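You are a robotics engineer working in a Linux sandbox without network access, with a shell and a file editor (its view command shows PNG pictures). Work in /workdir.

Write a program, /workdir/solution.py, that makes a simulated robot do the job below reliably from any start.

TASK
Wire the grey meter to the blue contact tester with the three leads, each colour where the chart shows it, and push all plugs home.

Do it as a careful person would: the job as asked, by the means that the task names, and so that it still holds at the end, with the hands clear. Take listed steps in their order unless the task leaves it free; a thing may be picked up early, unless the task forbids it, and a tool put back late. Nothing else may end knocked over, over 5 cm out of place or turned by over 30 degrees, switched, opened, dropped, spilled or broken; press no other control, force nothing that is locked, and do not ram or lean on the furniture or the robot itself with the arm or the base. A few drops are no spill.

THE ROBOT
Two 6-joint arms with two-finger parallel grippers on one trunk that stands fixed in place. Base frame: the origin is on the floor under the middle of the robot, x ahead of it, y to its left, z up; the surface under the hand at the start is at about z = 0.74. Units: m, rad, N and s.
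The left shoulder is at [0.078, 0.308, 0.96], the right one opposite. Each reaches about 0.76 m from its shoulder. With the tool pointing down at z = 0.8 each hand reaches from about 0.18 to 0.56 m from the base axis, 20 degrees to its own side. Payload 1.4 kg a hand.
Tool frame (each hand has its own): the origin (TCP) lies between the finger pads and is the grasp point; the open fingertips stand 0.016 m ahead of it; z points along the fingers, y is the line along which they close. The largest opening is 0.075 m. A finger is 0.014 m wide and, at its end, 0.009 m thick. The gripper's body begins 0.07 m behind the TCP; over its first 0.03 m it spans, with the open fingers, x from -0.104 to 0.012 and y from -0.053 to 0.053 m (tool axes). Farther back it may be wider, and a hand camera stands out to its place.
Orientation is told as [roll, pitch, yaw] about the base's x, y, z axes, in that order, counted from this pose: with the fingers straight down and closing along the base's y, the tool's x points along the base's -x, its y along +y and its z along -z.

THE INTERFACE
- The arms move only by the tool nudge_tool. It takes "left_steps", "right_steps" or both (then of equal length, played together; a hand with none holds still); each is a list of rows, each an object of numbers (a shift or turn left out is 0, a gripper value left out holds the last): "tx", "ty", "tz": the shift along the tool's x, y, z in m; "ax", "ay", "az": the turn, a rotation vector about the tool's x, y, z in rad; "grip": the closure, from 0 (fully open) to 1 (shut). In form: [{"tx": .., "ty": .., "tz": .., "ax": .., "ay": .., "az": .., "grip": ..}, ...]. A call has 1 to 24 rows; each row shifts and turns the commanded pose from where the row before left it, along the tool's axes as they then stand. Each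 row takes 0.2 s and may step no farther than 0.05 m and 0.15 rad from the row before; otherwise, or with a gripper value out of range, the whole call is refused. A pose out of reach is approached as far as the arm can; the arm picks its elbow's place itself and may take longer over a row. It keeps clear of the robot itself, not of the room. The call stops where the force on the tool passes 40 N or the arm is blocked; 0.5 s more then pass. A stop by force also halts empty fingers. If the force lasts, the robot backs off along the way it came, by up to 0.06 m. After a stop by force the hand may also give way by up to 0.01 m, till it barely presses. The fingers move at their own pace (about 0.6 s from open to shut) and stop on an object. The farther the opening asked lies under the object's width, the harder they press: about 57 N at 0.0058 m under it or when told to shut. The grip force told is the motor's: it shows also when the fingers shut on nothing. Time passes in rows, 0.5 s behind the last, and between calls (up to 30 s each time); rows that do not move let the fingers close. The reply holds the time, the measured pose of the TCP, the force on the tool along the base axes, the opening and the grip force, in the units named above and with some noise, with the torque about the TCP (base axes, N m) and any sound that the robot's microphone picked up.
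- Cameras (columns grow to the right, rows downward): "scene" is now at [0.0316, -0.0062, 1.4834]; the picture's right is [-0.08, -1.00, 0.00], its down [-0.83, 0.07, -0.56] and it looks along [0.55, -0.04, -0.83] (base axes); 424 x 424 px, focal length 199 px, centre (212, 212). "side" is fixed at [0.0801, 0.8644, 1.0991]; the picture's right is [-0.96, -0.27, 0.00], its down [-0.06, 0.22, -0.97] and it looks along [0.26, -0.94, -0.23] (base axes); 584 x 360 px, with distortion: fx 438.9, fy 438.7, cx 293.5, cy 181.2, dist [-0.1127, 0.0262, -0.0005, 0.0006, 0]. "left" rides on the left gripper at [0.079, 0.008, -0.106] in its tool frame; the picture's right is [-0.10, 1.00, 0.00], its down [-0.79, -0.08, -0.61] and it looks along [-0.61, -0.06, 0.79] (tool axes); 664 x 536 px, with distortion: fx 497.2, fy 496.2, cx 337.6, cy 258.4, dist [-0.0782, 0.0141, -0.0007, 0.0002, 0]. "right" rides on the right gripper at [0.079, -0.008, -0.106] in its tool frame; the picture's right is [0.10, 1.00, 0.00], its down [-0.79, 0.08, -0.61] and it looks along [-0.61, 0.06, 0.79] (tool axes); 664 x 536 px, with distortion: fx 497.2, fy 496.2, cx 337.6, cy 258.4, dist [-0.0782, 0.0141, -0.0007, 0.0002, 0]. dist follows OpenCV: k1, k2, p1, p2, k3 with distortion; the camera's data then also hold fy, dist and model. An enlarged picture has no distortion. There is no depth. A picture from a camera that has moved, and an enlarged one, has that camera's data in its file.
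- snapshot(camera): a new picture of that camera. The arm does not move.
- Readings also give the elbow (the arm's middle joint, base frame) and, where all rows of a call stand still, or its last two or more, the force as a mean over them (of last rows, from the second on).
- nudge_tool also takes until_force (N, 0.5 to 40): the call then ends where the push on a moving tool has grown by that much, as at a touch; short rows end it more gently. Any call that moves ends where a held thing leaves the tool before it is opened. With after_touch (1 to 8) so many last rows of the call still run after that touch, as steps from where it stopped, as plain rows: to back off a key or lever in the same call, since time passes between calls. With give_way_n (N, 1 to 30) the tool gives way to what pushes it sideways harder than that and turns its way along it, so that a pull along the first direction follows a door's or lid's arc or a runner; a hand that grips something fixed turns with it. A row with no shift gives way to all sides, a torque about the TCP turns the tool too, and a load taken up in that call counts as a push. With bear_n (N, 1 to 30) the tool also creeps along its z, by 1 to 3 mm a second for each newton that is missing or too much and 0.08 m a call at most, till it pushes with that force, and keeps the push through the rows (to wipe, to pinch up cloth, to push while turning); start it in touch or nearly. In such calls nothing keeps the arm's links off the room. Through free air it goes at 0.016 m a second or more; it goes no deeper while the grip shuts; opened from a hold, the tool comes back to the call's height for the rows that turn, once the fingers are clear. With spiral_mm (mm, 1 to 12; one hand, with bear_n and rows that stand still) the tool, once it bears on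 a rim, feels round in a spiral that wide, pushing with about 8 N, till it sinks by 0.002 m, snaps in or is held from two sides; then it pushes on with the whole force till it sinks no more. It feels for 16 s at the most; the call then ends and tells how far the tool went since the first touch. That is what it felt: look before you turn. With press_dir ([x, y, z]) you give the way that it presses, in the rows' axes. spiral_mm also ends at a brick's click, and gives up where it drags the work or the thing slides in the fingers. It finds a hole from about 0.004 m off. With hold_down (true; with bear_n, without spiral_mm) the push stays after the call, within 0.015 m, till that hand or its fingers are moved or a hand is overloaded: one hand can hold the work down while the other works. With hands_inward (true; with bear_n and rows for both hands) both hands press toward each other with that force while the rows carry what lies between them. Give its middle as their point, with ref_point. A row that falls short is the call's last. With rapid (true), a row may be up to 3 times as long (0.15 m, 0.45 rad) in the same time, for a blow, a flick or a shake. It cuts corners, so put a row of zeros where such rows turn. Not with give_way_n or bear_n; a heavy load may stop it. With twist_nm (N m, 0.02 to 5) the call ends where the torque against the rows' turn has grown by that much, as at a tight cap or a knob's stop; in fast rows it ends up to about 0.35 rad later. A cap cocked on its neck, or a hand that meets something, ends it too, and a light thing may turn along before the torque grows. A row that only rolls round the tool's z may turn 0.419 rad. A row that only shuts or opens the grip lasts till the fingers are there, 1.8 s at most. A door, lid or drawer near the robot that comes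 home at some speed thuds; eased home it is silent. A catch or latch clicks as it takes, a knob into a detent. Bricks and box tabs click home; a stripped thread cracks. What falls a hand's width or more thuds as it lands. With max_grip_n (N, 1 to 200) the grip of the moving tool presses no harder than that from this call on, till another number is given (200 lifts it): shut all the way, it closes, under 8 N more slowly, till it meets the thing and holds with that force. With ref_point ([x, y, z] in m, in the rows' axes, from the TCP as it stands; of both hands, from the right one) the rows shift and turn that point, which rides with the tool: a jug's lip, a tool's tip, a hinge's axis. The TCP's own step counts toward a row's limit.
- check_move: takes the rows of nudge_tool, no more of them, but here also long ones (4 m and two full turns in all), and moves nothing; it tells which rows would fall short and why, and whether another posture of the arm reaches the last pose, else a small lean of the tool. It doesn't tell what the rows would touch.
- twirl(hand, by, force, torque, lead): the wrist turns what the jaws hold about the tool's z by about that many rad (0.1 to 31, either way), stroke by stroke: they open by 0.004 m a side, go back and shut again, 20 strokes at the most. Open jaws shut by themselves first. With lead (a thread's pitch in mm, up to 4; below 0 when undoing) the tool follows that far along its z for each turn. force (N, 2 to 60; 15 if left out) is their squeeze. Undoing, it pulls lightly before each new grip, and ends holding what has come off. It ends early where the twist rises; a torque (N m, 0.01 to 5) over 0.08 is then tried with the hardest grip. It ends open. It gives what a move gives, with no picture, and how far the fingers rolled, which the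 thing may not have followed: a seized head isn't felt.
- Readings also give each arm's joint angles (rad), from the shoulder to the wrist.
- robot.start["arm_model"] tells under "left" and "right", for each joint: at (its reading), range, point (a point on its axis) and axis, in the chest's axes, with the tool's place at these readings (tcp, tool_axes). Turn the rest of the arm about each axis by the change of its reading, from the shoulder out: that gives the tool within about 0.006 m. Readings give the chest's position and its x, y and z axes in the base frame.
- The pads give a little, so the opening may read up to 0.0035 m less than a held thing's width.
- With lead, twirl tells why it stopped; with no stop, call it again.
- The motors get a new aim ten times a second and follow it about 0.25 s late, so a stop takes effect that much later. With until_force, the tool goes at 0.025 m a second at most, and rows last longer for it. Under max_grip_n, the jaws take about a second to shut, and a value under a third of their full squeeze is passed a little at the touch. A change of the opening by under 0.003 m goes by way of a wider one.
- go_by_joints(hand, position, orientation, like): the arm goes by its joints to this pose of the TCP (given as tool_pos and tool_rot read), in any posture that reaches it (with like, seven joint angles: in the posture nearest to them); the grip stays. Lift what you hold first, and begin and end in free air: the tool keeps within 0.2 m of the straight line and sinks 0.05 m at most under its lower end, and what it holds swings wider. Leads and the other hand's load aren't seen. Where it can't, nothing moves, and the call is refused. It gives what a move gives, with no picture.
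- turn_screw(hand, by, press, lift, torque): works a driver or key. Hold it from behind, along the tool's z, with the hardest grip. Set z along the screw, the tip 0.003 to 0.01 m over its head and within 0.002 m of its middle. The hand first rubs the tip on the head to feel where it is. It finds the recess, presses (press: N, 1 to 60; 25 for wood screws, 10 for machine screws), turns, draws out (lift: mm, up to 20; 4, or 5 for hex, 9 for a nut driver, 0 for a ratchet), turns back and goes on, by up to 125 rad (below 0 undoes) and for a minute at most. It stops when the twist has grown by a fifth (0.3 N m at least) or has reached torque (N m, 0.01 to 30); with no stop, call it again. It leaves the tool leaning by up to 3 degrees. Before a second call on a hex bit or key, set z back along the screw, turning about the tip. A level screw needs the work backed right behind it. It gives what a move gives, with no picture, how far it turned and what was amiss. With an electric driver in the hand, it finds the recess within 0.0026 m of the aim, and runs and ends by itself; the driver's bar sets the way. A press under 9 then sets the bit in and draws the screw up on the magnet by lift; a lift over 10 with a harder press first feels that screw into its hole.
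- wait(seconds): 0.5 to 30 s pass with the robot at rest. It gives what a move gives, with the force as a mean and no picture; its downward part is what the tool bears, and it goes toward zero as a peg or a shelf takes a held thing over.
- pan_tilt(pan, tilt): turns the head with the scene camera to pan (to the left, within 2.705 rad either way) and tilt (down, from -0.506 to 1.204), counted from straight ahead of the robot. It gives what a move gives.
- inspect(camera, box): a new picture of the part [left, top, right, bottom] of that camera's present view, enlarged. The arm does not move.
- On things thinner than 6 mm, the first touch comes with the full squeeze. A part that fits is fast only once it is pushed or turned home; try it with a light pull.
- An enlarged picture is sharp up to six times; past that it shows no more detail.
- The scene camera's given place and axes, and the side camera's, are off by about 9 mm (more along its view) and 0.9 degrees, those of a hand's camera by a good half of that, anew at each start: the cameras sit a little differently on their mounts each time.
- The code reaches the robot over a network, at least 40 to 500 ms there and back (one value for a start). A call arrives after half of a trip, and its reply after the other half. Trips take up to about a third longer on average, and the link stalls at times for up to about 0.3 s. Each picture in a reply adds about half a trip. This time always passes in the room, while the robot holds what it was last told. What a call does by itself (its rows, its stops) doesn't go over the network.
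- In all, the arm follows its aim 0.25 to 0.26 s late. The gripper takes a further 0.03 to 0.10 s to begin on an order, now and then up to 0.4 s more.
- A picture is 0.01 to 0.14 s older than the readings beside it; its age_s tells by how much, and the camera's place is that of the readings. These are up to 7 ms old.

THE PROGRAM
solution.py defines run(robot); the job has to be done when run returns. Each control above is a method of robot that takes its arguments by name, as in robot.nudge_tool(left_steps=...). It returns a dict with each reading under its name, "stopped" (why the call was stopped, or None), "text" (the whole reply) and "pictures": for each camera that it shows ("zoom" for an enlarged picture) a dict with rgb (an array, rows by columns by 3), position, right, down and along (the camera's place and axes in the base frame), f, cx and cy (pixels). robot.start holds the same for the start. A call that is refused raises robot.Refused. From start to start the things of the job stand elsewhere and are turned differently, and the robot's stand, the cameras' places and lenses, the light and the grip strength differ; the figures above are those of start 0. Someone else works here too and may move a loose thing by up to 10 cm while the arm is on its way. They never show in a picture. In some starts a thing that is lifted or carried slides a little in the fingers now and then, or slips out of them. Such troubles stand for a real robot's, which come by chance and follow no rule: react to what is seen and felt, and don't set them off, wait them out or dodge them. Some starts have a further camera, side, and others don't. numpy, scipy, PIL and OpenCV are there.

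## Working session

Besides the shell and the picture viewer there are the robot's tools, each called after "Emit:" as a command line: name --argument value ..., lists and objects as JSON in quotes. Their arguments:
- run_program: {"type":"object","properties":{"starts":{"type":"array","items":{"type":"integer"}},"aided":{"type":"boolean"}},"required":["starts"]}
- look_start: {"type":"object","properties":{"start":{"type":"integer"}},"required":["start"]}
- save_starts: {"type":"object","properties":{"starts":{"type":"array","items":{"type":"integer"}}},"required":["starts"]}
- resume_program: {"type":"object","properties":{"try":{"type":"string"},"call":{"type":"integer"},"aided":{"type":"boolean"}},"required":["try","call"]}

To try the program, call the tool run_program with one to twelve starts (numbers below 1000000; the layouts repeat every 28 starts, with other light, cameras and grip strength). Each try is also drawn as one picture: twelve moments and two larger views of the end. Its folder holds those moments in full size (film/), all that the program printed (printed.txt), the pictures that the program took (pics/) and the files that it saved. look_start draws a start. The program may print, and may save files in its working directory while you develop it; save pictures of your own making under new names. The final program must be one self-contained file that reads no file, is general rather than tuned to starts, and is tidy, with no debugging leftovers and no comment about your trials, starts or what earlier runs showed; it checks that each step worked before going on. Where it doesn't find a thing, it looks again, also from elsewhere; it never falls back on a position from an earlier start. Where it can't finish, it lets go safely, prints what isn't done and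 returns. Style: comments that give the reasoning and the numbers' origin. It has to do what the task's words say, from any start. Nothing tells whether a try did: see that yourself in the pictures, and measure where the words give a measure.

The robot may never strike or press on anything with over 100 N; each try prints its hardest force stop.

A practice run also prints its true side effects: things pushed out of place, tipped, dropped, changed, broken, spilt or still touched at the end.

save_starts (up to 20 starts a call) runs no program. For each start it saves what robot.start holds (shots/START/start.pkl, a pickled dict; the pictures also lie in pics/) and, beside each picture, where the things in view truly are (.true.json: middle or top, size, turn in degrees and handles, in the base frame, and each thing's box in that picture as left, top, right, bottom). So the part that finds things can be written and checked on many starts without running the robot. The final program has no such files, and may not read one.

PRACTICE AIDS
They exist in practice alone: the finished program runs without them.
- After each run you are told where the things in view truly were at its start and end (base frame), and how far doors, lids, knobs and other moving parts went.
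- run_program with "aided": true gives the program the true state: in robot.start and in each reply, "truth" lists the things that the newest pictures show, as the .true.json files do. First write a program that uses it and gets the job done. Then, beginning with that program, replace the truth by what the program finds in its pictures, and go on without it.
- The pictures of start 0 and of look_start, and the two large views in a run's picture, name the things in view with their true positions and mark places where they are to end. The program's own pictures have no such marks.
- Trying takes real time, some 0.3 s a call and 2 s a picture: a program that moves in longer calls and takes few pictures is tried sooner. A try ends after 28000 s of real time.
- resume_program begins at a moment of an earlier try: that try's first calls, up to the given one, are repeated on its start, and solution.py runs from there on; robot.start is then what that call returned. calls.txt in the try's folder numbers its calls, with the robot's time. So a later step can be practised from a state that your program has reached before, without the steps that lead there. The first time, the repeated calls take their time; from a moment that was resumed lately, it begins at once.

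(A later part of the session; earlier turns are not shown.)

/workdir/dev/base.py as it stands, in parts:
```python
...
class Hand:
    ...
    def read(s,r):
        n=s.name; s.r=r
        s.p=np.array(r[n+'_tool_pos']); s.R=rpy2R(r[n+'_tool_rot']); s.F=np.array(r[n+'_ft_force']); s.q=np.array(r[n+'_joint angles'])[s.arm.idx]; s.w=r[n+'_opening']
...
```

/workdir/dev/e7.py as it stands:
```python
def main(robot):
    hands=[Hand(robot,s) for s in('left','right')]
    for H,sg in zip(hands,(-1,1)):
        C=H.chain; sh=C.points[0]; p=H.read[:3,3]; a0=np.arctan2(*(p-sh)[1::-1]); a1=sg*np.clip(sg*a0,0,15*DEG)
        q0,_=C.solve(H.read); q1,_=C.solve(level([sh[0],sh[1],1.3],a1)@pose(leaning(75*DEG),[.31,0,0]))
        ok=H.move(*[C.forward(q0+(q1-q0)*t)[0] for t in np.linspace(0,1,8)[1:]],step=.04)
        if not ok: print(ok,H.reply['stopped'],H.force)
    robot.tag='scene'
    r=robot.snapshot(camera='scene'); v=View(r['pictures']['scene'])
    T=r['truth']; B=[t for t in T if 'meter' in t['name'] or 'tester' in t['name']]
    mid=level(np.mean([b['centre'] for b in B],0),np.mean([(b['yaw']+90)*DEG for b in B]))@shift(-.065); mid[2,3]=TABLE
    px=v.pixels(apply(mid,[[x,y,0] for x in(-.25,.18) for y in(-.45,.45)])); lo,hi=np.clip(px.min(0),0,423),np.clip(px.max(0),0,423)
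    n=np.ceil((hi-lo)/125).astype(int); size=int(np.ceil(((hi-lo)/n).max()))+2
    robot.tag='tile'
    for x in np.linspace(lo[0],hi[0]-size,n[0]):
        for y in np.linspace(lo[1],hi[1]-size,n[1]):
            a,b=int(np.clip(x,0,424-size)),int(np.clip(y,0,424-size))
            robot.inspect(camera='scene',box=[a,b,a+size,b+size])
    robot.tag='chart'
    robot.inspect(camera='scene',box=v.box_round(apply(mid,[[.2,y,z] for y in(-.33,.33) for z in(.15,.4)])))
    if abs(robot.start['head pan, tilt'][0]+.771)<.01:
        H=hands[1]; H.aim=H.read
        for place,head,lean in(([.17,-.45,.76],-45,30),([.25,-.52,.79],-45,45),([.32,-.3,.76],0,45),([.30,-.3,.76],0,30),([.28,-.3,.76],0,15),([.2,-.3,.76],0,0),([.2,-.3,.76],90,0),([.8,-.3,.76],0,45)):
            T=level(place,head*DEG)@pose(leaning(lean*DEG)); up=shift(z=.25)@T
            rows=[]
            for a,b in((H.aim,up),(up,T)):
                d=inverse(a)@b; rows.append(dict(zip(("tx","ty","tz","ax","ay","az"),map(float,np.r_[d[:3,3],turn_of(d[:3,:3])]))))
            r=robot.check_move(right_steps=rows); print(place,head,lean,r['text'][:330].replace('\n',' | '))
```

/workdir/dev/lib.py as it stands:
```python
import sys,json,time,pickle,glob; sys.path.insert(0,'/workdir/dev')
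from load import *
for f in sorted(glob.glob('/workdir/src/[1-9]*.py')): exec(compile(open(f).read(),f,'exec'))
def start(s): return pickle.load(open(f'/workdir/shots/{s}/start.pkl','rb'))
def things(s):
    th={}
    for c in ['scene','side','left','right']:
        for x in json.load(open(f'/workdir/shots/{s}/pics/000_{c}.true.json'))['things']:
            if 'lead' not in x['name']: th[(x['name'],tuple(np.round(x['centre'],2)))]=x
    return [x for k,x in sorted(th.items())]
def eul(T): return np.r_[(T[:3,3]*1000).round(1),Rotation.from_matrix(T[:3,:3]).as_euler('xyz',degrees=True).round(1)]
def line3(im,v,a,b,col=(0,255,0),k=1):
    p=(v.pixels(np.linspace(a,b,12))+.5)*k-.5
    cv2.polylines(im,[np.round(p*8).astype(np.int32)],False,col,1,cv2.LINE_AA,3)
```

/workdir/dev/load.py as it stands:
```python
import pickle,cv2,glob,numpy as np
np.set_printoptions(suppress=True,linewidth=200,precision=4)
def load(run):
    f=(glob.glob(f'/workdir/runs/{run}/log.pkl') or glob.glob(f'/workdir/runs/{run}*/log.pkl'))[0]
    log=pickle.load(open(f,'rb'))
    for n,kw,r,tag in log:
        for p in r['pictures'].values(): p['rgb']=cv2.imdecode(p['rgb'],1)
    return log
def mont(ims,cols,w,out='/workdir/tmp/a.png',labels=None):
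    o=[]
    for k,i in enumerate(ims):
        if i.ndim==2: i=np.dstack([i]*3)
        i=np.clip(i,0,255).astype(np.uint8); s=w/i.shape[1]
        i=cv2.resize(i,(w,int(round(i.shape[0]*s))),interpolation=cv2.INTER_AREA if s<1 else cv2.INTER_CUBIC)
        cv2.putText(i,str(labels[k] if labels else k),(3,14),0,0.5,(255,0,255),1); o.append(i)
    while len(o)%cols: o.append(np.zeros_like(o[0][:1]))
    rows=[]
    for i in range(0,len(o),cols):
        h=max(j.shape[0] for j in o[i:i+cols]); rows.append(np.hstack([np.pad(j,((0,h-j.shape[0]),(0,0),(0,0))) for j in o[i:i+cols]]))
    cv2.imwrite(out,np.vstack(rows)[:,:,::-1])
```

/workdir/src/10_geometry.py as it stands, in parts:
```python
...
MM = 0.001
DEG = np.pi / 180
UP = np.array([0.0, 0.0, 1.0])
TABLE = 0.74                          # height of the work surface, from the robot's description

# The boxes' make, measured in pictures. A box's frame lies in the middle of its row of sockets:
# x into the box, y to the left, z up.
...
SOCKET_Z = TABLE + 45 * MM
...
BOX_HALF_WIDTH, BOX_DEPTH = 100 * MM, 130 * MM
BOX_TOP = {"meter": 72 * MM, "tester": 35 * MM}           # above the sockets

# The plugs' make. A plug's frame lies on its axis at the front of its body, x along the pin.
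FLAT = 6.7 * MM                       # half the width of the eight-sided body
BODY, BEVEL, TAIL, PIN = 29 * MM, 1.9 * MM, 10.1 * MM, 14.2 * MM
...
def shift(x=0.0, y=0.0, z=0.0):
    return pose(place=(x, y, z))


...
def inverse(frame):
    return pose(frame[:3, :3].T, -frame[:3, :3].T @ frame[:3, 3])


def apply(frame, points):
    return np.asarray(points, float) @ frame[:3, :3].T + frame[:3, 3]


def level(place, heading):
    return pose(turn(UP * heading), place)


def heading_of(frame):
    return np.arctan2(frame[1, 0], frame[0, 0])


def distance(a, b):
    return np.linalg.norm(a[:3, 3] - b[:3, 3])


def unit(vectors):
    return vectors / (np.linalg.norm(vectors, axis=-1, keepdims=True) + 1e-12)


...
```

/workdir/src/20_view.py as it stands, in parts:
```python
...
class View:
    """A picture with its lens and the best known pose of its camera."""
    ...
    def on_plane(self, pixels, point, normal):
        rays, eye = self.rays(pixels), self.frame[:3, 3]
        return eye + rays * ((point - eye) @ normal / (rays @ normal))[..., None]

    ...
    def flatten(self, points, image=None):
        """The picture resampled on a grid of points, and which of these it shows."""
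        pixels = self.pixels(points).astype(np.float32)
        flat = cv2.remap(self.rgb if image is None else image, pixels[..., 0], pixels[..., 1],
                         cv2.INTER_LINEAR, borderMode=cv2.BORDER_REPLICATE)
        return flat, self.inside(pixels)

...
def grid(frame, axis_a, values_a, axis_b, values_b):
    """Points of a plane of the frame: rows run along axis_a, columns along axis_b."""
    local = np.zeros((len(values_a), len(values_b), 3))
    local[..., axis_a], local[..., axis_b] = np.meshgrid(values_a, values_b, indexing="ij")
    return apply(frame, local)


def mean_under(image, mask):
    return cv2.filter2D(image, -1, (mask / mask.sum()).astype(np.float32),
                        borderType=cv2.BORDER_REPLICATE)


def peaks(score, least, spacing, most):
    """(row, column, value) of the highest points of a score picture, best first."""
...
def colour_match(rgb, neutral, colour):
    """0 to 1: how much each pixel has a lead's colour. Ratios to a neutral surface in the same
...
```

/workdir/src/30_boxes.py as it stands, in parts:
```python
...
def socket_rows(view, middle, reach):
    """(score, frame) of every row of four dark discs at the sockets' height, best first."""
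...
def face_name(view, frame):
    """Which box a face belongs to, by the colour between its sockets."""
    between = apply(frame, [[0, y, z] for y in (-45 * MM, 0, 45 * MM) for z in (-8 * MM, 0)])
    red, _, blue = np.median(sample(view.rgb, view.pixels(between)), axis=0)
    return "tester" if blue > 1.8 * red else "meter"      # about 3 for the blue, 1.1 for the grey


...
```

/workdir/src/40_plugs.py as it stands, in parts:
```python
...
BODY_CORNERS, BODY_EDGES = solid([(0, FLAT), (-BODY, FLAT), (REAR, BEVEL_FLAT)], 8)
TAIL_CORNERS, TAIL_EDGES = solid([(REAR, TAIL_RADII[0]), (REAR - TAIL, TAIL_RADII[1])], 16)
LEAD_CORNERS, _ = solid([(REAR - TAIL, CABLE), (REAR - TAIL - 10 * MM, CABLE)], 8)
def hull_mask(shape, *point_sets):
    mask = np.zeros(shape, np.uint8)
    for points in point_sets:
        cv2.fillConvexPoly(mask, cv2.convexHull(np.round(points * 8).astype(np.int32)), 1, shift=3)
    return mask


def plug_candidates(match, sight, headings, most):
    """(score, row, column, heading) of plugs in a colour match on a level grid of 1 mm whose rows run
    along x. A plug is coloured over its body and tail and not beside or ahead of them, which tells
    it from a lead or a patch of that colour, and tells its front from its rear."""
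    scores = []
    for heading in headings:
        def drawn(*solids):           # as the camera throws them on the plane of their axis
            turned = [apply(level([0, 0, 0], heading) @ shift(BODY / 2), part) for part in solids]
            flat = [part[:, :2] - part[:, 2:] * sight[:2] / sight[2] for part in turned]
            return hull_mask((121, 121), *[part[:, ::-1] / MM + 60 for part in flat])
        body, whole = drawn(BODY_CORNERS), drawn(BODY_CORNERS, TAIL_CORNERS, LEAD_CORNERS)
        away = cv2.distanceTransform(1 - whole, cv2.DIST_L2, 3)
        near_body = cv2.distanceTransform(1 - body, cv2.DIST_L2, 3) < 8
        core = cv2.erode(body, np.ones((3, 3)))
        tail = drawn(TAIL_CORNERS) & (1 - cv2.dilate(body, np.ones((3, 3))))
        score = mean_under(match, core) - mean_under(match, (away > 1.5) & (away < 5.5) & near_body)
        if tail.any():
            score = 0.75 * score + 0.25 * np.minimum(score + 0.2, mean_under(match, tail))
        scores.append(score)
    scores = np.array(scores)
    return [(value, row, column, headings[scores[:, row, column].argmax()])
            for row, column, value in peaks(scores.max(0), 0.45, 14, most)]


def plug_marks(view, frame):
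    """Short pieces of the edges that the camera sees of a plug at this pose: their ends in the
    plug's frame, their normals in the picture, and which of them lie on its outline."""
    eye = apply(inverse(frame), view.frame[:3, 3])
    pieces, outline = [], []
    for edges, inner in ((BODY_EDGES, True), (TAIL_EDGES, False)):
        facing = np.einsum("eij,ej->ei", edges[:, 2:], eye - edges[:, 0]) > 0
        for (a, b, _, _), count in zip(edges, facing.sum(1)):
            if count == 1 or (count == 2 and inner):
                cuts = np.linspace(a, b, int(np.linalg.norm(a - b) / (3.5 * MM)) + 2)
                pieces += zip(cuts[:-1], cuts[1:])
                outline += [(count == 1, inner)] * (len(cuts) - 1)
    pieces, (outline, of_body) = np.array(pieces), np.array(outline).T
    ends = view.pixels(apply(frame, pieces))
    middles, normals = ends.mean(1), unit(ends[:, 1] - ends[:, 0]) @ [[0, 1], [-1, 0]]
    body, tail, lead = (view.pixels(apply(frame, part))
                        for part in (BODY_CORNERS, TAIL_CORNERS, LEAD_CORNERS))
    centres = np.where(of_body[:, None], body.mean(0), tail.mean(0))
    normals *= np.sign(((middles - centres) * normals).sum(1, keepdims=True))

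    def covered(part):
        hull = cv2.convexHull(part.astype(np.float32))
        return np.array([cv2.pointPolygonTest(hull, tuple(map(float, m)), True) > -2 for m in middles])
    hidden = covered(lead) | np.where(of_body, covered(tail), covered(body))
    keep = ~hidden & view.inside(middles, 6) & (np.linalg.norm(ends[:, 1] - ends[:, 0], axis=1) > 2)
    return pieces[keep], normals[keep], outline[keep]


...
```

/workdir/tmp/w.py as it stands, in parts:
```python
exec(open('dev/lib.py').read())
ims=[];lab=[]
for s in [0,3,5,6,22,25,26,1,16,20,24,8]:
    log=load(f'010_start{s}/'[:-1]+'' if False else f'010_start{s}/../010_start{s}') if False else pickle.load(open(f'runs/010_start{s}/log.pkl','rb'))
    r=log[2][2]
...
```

View /workdir/tmp/a.png

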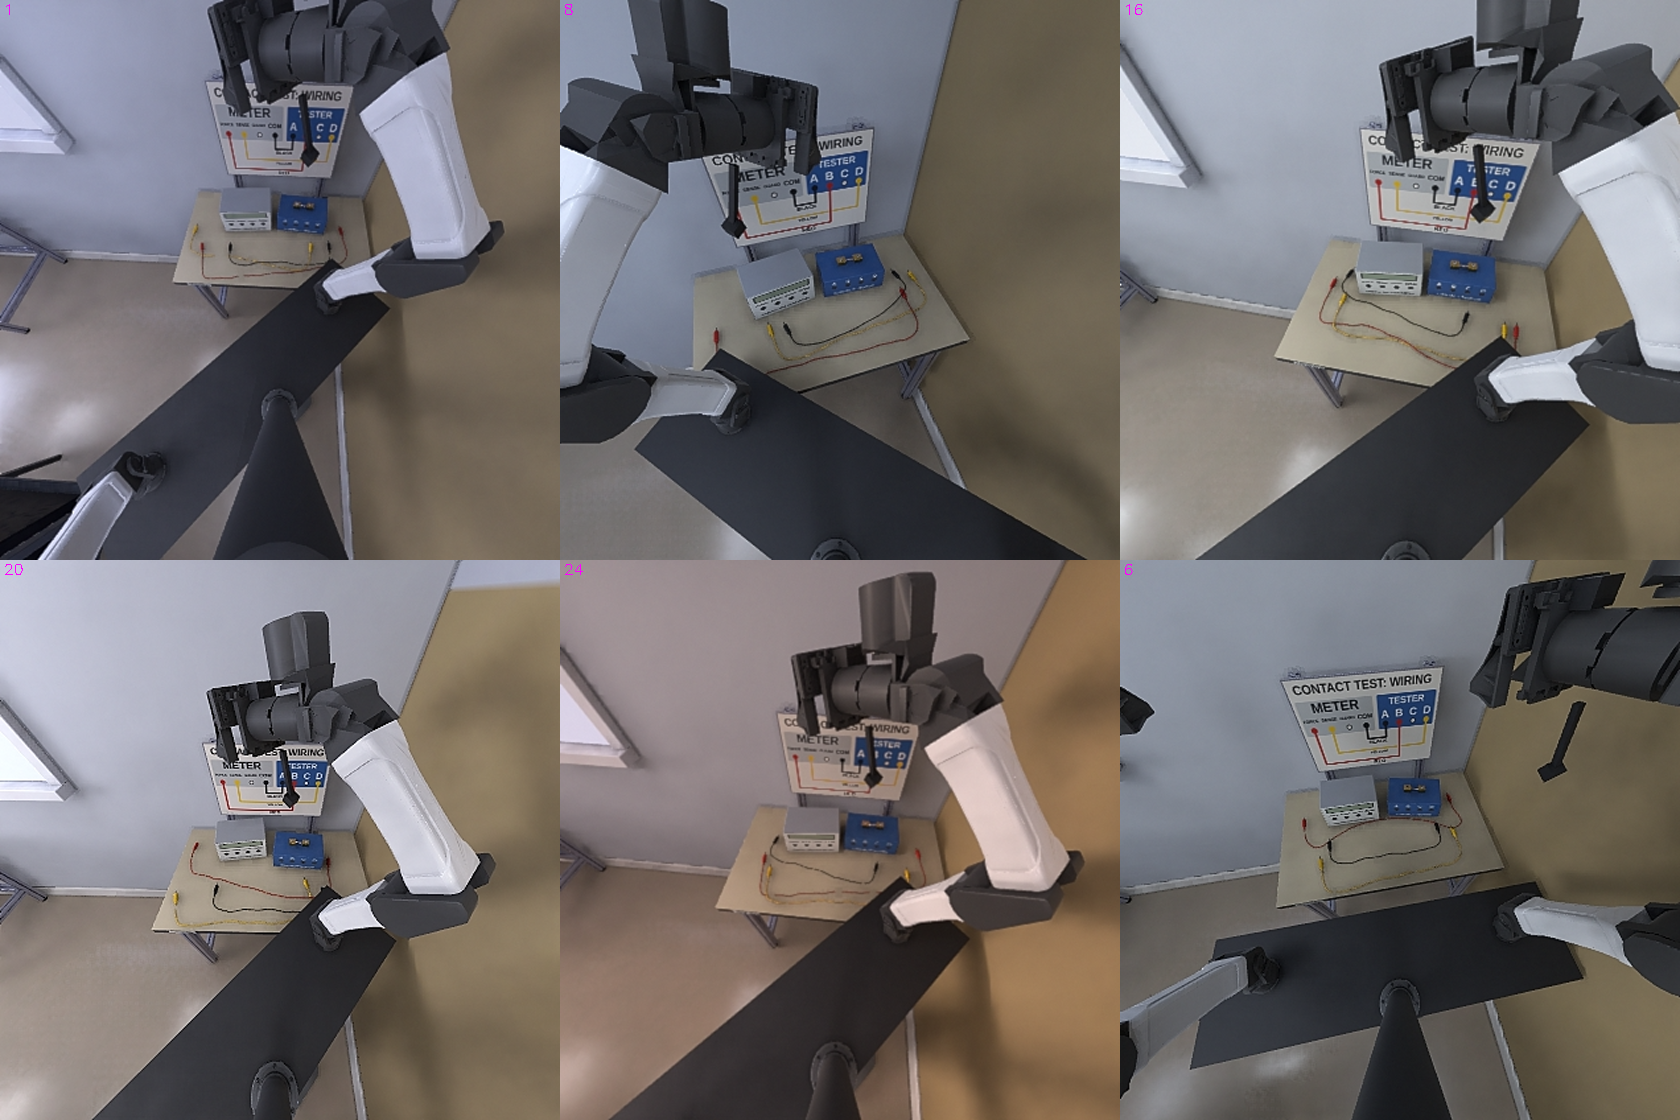

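```bash
cd /workdir; python3 - <<'EOF'
import re
s=open('src/40_plugs.py').read()
a=s.index('def plug_candidates'); b=s.index('def plug_marks')
new='''class Ground:
    """A picture thrown onto the level of the lying plugs' axes, at 1 px per mm, rows along x."""

    def __init__(self, view, middle, reach, table=None, hidden=()):
        span = np.arange(-reach, reach, MM)
        self.eye = view.frame[:3, 3]
        self.points = grid(shift(middle[0], middle[1], TABLE + FLAT), 0, span, 1, span)
        flat, self.shown = view.flatten(self.points)
        self.shown &= apply(inverse(view.frame), self.points)[..., 2] > 0
        for corners in hidden:
            self.shown &= hull_mask(self.shown.shape, self.cells(corners)[:, ::-1]) == 0
        if table is None:             # most of what lies round a plug is table
            table = np.median(flat[self.shown], axis=0) if self.shown.any() else np.full(3, 128.0)
        self.table = table
        self.match = {colour: colour_match(flat, table, colour) * self.shown for colour in COLOURS}

    def cells(self, points):
        """(row, column) at which the camera shows these points."""
        drop = np.maximum(self.eye[2] - points[..., 2:], MM)
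        thrown = self.eye + (points - self.eye) * (self.eye[2] - self.points[0, 0, 2]) / drop
        return (thrown - self.points[0, 0])[..., :2] / MM

    def plugs(self, colour):
        """(score, frame) of what looks like a plug of this colour, best first."""
        match, found = np.pad(self.match[colour], 75), []
        disc = np.hypot(*np.mgrid[-5:6, -5:6]) <= 5           # fits into a body, not into a lead
        wide = mean_under(self.match[colour], disc) - mean_under(self.match[colour], np.ones((41, 41)))
        for row, column, _ in peaks(wide, 0.4, 22, 8):
            scores = [self.likeness(match[row:row + 151, column:column + 151], self.points[row, column], heading)
                      for heading in np.arange(0, 360, 10) * DEG]
            step, i, j = np.unravel_index(np.argmax(scores), np.shape(scores))
            frame = level(self.points[row, column] + [(i - 15) * MM, (j - 15) * MM, 0], step * 10 * DEG)
            found.append((np.max(scores), frame @ shift(BODY / 2)))
        found.sort(key=lambda plug: -plug[0])
        return [(score, frame) for i, (score, frame) in enumerate(found)
                if score > 0.5 and all(distance(frame, other) > 12 * MM for _, other in found[:i])]

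    def likeness(self, window, place, heading):
        """How well a plug with this heading fits at each cell within 15 mm of the place. A plug is
        coloured over its body and tail and not beside or ahead of them, which tells it from a lead or
        a patch of that colour, and tells its front from its rear."""
        def drawn(*solids):
            frame = level(place, heading) @ shift(BODY / 2)
            parts = [self.cells(apply(frame, part)) - self.cells(place) + 60 for part in solids]
            return hull_mask((121, 121), *[part[:, ::-1] for part in parts])

        def mean(mask):
            return cv2.matchTemplate(window, mask.astype(np.float32), cv2.TM_CCORR) / max(mask.sum(), 1)
        body, whole = drawn(BODY_CORNERS), drawn(BODY_CORNERS, TAIL_CORNERS, LEAD_CORNERS)
        away = cv2.distanceTransform(1 - whole, cv2.DIST_L2, 3)
        border = (away > 1.5) & (away < 5.5) & (cv2.distanceTransform(1 - body, cv2.DIST_L2, 3) < 8)
        ahead = drawn(BODY_CORNERS + [14 * MM, 0, 0]) & (away > 3)
        tail = drawn(TAIL_CORNERS, LEAD_CORNERS) & (1 - body)
        fill = mean(cv2.erode(body, np.ones((3, 3))))
        return np.minimum(fill, 0.75 * fill + 0.3 * mean(tail)) - mean(border) - 0.4 * mean(ahead)


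'''
open('src/40_plugs.py','w').write(s[:a]+new+s[b:])
s=open('src/10_geometry.py').read()
s=s.replace('''# The boxes' make''','''COLOURS = ("red", "yellow", "black")

# The boxes' make''')
s=s.replace('''def unit(vectors):''','''def cuboid(*spans):
    """The corners of a box from its three (low, high) spans."""
    return np.array(list(itertools.product(*spans)), float)


def unit(vectors):''')
s=s.replace('''BOX_TOP = {"meter": 72 * MM, "tester": 35 * MM}           # above the sockets
''','''BOX_TOP = {"meter": 72 * MM, "tester": 35 * MM}           # above the sockets
PLATE = ((-0.08, 0.164), (-0.433, 0.433), (0.805, 0.856))  # the robot's own stand, base frame
''')
open('src/10_geometry.py','w').write(s)
EOF
cat > src/45_survey.py <<'EOF'
# ---------------------------------------------------------------- the head's camera

def box_corners(name, frame, margin=0.0):
    return apply(frame, cuboid((-margin, BOX_DEPTH + margin), np.array([-1, 1]) * (BOX_HALF_WIDTH + margin),
                               (TABLE - SOCKET_Z, BOX_TOP[name] + margin)))


def enlarged(robot, points):
    """The head's view, with the part that shows these points pieced together from enlarged pictures.
    Tiles of 125 px make a plug ten pixels wide."""
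    view = View(robot.snapshot(camera="scene")["pictures"]["scene"])
    pixels = np.clip(view.pixels(points), 0, view.size)
    low, high = pixels.min(0), pixels.max(0)
    counts = np.maximum(np.ceil((high - low) / 125), 1).astype(int)
    size = max(int(((high - low) / counts).max()) + 4, 71)
    corners = [np.clip(np.linspace(a, b - size, n) if n > 1 else [(a + b - size) / 2], 0, limit - size)
               for a, b, n, limit in zip(low, high, counts, view.size)]
    view.rgb = cv2.resize(view.rgb, None, fx=4, fy=4)
    view.size, view.focal, view.centre = view.size * 4, view.focal * 4, view.centre * 4 + 1.5
    for left, top in itertools.product(*corners):
        box = [int(left), int(top), int(left) + size, int(top) + size]
        tile = View(robot.inspect(camera="scene", box=box)["pictures"]["zoom"])
        scale = view.focal / tile.focal
        cv2.warpAffine(tile.rgb, np.c_[np.diag(scale), view.centre - scale * tile.centre],
                       tuple(map(int, view.size)), view.rgb, borderMode=cv2.BORDER_TRANSPARENT)
    return view


def blue_patches(rgb):
    """(middle, left, top, width, height) of the blue patches in a picture, largest first. The blue
    paint's log ratio of blue to red lies about 1 over that of white and grey things."""
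    blueness = np.log((rgb[..., 2] + 8) / (rgb[..., 0] + 8))
    mask = (blueness > np.percentile(blueness, 70) + 0.4).astype(np.uint8)
    _, _, stats, middles = cv2.connectedComponentsWithStats(cv2.morphologyEx(mask, cv2.MORPH_CLOSE, np.ones((3, 3))))
    return [(middles[i], *stats[i, :4]) for i in np.argsort(-stats[1:, 4]) + 1 if stats[i, 4] > 80]


def boxes_in(view, near):
    """The frames of the boxes that stand within 0.4 m of this point, by name."""
    boxes = {}
    for _, frame, _ in socket_rows(view, near, 0.4):
        boxes.setdefault(face_name(view, frame), frame)
    return boxes


def wall_in(view, middle, table):
    """A frame on the table's right edge, where a tan wall rises: x along it, y away from it."""
    def share(frame):
        """Along how much of this line there is table inside and a warmer colour outside."""
        flat, _ = view.flatten(grid(frame, 0, np.arange(-0.22, 0.16, 0.01), 1, np.arange(-0.68, -0.12, 0.002)))
        tint = np.log((flat + 8) / (table + 8))
        warm = tint[..., 0] - tint[..., 2]
        inside = (np.abs(warm) < 0.15) & (np.abs(tint[..., 1]) < 0.6)
        runs = [cv2.blur(part.astype(np.float32), (12, 1)) for part in (warm > 0.2, inside)]
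        return (runs[0][:, :-12] * runs[1][:, 12:]).mean(0)
    frames = [middle @ level([0, 0, 0], heading) for heading in np.arange(-25, 25.5, 0.5) * DEG]
    shares = np.array([share(frame) for frame in frames])
    i, j = np.unravel_index(shares.argmax(), shares.shape)
    return frames[i] @ shift(y=-0.68 + (j + 5.5) * 0.002) if shares[i, j] > 0.25 else None


def chart_in(view, frame):
    """{colour: (meter's socket, tester's socket)} as the chart shows it, or None. The chart has a row of
    eight dots, the last four on a blue panel, in the order of the sockets; each wire ends in two of them.
    frame stands on the table under the chart and faces it."""
    flat, _ = view.flatten(grid(frame, 2, np.arange(0.60, 0.15, -MM), 1, np.arange(0.42, -0.42, -MM)))
    panels = blue_patches(flat)
    if not panels:
        return None
    _, left, top, width, height = panels[0]
    # A dot's radius is a twentieth of the panel's width; the row lies in the panel's lowest quarter.
    y, x = np.mgrid[-20:21, -20:21]
    radius = np.hypot(x, y) / (0.052 * width)
    smooth = cv2.GaussianBlur(np.log(flat + 20), (0, 0), 0.8)
    edges = np.minimum(np.hypot(*np.gradient(smooth, axis=(0, 1))).max(2), 0.1)
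    sector = np.floor(np.arctan2(y, x) / (np.pi / 2) + 0.5) % 4
    score = np.min([mean_under(edges, (np.abs(radius - 1) < 0.25) & (sector == i)) for i in range(4)], axis=0) \
        - mean_under(edges, radius < 0.4)
    score[:top + int(0.7 * height)], score[top + int(1.02 * height):] = 0, 0
    score[:, left + width:], score[:, :max(left - int(1.5 * width), 0)] = 0, 0
    dots = np.array(sorted(peaks(score, 0.015, 0.15 * width, 8), key=lambda dot: dot[1])).reshape(-1, 3)
    if len(dots) < 8 or np.sum(dots[:, 1] > left) != 4:
        return None
    steps = np.diff(dots[:, 1].reshape(2, 4))
    if np.any(np.ptp(steps, axis=1) > 0.25 * steps.mean(1)):
        return None
    inks = np.array([flat[int(row) - 2:int(row) + 3, int(column) - 2:int(column) + 3].mean((0, 1))
                     for row, column, _ in dots])
    paper = inks[inks.min(1).argmax()]                        # an unused socket's dot is white
    names = np.array([next((colour for colour in COLOURS if colour_match(ink, paper, colour) > 0.6), "")
                      for ink in inks]).reshape(2, 4)
    if any(np.any((names == colour).sum(1) != 1) for colour in COLOURS):
        return None
    return {colour: tuple(map(int, (names == colour).argmax(1))) for colour in COLOURS}


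EOF
cat > tmp/s1.py <<'EOF'
exec(open('dev/lib.py').read())
class Fake:
    def __init__(s,log): s.log=log; s.tiles=[r for n,kw,r,t in log if t in('chart','tile')]; s.tiles=s.tiles[-1:]+s.tiles[:-1]
    def snapshot(s,camera): return [r for n,kw,r,t in s.log if n=='snapshot'][0]
def mosaic(log):
    F=Fake(log); view=View(F.snapshot('')['pictures']['scene']); whole=View(F.snapshot('')['pictures']['scene'])
    view.rgb = cv2.resize(view.rgb, None, fx=4, fy=4)
    view.size, view.focal, view.centre = view.size * 4, view.focal * 4, view.centre * 4 + 1.5
    for r in F.tiles:
        tile=View(r['pictures']['zoom']); scale = view.focal / tile.focal
        cv2.warpAffine(tile.rgb, np.c_[np.diag(scale), view.centre - scale * tile.centre], tuple(map(int, view.size)), view.rgb, borderMode=cv2.BORDER_TRANSPARENT)
    return whole,view
np.set_printoptions(precision=0)
for s in [0,1,8,16,20,24,3,5,6,22,25,26]:
    whole,v=mosaic(load(f'010_start{s}')); t0=time.time()
    near=min((whole.on_plane(p[0],UP*(TABLE+.06),UP) for p in blue_patches(whole.rgb)),key=np.linalg.norm)
    B=boxes_in(v,near); T=things(s); out=f'{s}: '
    for n,f in B.items():
        t=[x for x in T if n in x['name']]
        if t:
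            g=level(t[0]['centre'],(t[0]['yaw']+90)*DEG)@shift(-.065); out+=f'{n} {eul(inverse(g)@f)[[0,1,5]]} '
        else: out+=f'{n} {eul(f)[[0,1,5]]} '
    if len(B)<2: print(out,'MISSING'); continue
    mid=level(np.mean([f[:3,3] for f in B.values()],0),np.arctan2(*sum(f[:2,0] for f in B.values())[::-1])); mid[2,3]=TABLE
    table=np.median(v.flatten(grid(mid,0,np.arange(-.14,-.03,.005),1,np.arange(-.2,.2,.005)))[0].reshape(-1,3),0)
    W=wall_in(v,mid,table); out+=f'wall {None if W is None else eul(W)[[0,1,5]]}'
    fr=level(mid[:3,3],heading_of(W if W is not None else mid))@shift(.2)
    c=chart_in(v,fr); out+=f' chart {c and list(c.values())}'
    G=Ground(v,(mid@shift(-.04))[:3,3],.48,table,[box_corners(n,f,.004) for n,f in B.items()]+[cuboid(*PLATE)])
    for col in COLOURS:
        out+=f'\n    {col}: '
        for sc,f in G.plugs(col):
            tt=[level(x['centre'],(x['yaw']+90)*DEG)@shift(.0135) for x in T if x['name']==col+' plug']; g=min(tt,key=lambda g:distance(g,f))
            out+=f'{sc:.2f}{eul(inverse(g)@f)[[0,1,5]]}  ' if distance(g,f)<.05 else f'{sc:.2f}?{eul(f)[[0,1,5]]}  '
    print(out.replace('\n    ',' | ').replace(' '*3,' '),round(time.time()-t0,1))
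EOF
python3 tmp/s1.py 2>&1 | tr -s ' '
```

```text
0: meter [ 0. -10. -1.] tester [ -1. -10. -0.] wall [ 487. -488. -1.] chart [(0, 1), (1, 3), (3, 0)] | red: 0.96[-4. -8. 0.] 0.91[ 1. -14. -2.] 0.61?[923. 108. 10.] 0.54?[ 808. 90. -170.] 0.50?[ 806. -239. 160.] | yellow: 0.93[-4. -5. 3.] 0.91[ 1. -12. -4.] 0.52?[924. 29. 0.] 0.51?[ 867. 24. -170.] | black: 0.94[ 0. -10. -1.] 0.92[ 4. -11. 1.] 0.57?[ 192. -349. 100.] 0.53?[ 194. -464. -90.] 27.4
1: meter [-14. 6. 0.] tester [-15. 8. -0.] wall None chart [(0, 1), (1, 3), (3, 0)] | red: 0.94[-16. 4. 2.] 0.92[-12. 14. -5.] 0.52?[ 720. -850. -50.] | yellow: 0.91[-15. 9. -0.] 0.88[-17. -2. 1.] | black: 0.88[-15. 3. -0.] 0.88[-13. 12. 1.] 0.74?[ 452. -411. 140.] 0.67?[ 521. -773. -50.] 0.62?[ 192. -282. -140.] 0.54?[ 782. -817. 130.] 0.53?[ 842. -759. 140.] 27.4
8: meter [-0. 15. 1.] tester [ 1. 18. 0.] wall [728. 79. 46.] chart None | red: 0.92[-6. 14. 7.] 0.86[ 3. 18. -4.] 0.54?[601. 790. 50.] 0.52?[905. 570. 30.] 0.51?[ 563. 740. -130.] | yellow: 0.93[ 7. 19. -3.] 0.87[-2. 12. -3.] 0.52?[694. 788. 50.] 0.51?[ 657. 743. -130.] | black: 0.92[ 8. 21. 1.] 0.91[ 1. 13. 1.] 0.60?[ 818. 690. -140.] 0.57?[190. 237. 130.] 26.0
16: meter [ 469. -310. -38.] tester [-15. -12. 0.] wall None chart [(0, 1), (1, 3), (3, 0)] | red: 0.98[-14. -12. 2.] 0.94[-18. -14. -1.] 0.61?[ 664. -846. -50.] 0.50?[ 567. -724. 130.] | yellow: 0.92[-17. -14. -1.] 0.86[-13. -13. -1.] | black: 0.93[-15. -16. 0.] 0.85[-16. -18. 0.] 0.80?[ 408. -403. 140.] 0.70?[ 425. -698. 120.] 0.67?[ 195. -819. 20.] 0.54?[ 703. -787. 130.] 26.1
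20: meter [-12. 11. -0.] tester [-14. 7. -1.] wall None chart [(0, 1), (1, 3), (3, 0)] | red: 0.96[-15. 8. 2.] 0.90?[ 253. -586. -60.] 0.71?[ 700. -840. -50.] 0.58?[ 582. -701. 130.] | yellow: 0.96[-13. 12. 1.] 0.93[-9. 13. -2.] 0.55?[ 828. -550. 150.] | black: 0.87[-14. 6. -5.] 0.69?[ 261. -784. 10.] 0.65?[ 724. -764. 130.] 0.65?[ 786. -703. 140.] 0.65?[ 48. -823. -80.] 0.61?[ 788. -836. -50.] 26.5
24: meter [-2. 21. 0.] tester [-4. 26. -0.] wall [ 153. -647. -45.] chart None | red: 0.88[-2. 22. 7.] 0.62?[ 718. -826. -50.] 0.52[ 15. 26. -13.] | yellow: 0.88[-2. 18. -0.] 0.57[ -28. 27. -178.] | black: 0.91?[ 198. -475. -90.] 0.88[-11. 16. -3.] 0.87[-8. 21. -3.] 0.60?[ 272. -752. -80.] 0.59?[ 456. -665. 120.] 0.55?[ 82. -780. -80.] 0.51?[ 742. -753. 130.] 26.2
3: tester [ 24. -11. 1.] meter [ 14. -15. 1.] wall [ 498. -504. -0.] chart [(0, 1), (1, 3), (3, 0)] | red: 1.00[ 21. -21. -1.] 0.93[11. -8. -1.] 0.52?[ 844. 106. -170.] 0.52?[939. 123. 10.] 0.51?[ 852. -240. 160.] | yellow: 0.98[ 19. -17. -1.] 0.98[13. -7. 3.] | black: 0.85?[ 193. -529. -100.] 0.83[ 13. -19. -2.] 0.74[ 5. -14. -2.] 0.63?[ 744. 96. -170.] 0.61?[790. 104. 10.] 30.2
5: meter [565. 97. 4.] tester [15. 15. 1.] wall [ 559. -424. 1.] chart [(0, 1), (1, 3), (3, 0)] | red: 0.98[ 9. 15. 3.] 0.94?[ 618. -372. 10.] 0.61?[ 986. -161. -10.] 0.51?[ 896. -144. 170.] | yellow: 0.95[14. 9. -2.] 0.92[ 1. 18. 1.] | black: 0.91[ 7. 16. 4.] 0.90[18. 9. -2.] 29.6
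6: meter [-5. 5. 0.] tester [-6. 2. 1.] wall [ 527. -426. 0.] chart [(0, 1), (1, 3), (3, 0)] | red: 0.96?[ 595. -318. 0.] 0.88[-7. 5. -2.] 0.52?[ 869. -157. 170.] | yellow: 0.90[-8. 8. 5.] 0.90[-5. 2. -5.] | black: 0.88[-6. 4. -1.] 0.86[-7. 4. -1.] 29.9
22: meter [-27. -11. -1.] tester [-23. -13. 0.] wall [ 458. -484. 1.] chart None | red: 0.94?[ 513. -385. 0.] 0.93[-30. -20. 0.] 0.54?[884. 105. 10.] 0.52?[ 884. -271. -20.] | yellow: 0.92[-22. -7. 3.] 0.92[-24. -18. -1.] | black: 0.90[-23. -8. -3.] 0.84[-22. -17. -5.] 0.75?[ -68. -514. 180.] 0.53?[ 685. 82. -170.] 29.9
25: meter [542. 65. -4.] tester [-1. -5. -1.] wall [ 534. -432. -1.] chart [(0, 1), (1, 3), (3, 0)] | red: 0.97[-4. -1. 1.] 0.96[5. 0. 1.] 0.50?[ 976. -192. -10.] | yellow: 0.92[ 3. -2. 0.] 0.91[-5. -3. -5.] | black: 0.86[-2. -1. 3.] 0.82?[545. -48. 180.] 0.76[ 4. -2. 2.] 0.56?[653. -55. -10.] 0.54?[622. -54. -10.] 28.5
26: meter [528. 60. -0.] tester [-10. -11. -0.] wall [ 519. -441. -1.] chart [(0, 1), (1, 3), (3, 0)] | red: 0.93[ -9. -12. 2.] 0.90[ -6. -20. -3.] | yellow: 0.88?[ 609. -307. 10.] 0.85[-11. -16. -4.] | black: 0.90[-12. -9. -1.] 0.86[-10. -16. -5.] 0.68?[533. -51. 180.] 0.54?[ 52. -518. -10.] 26.6
```

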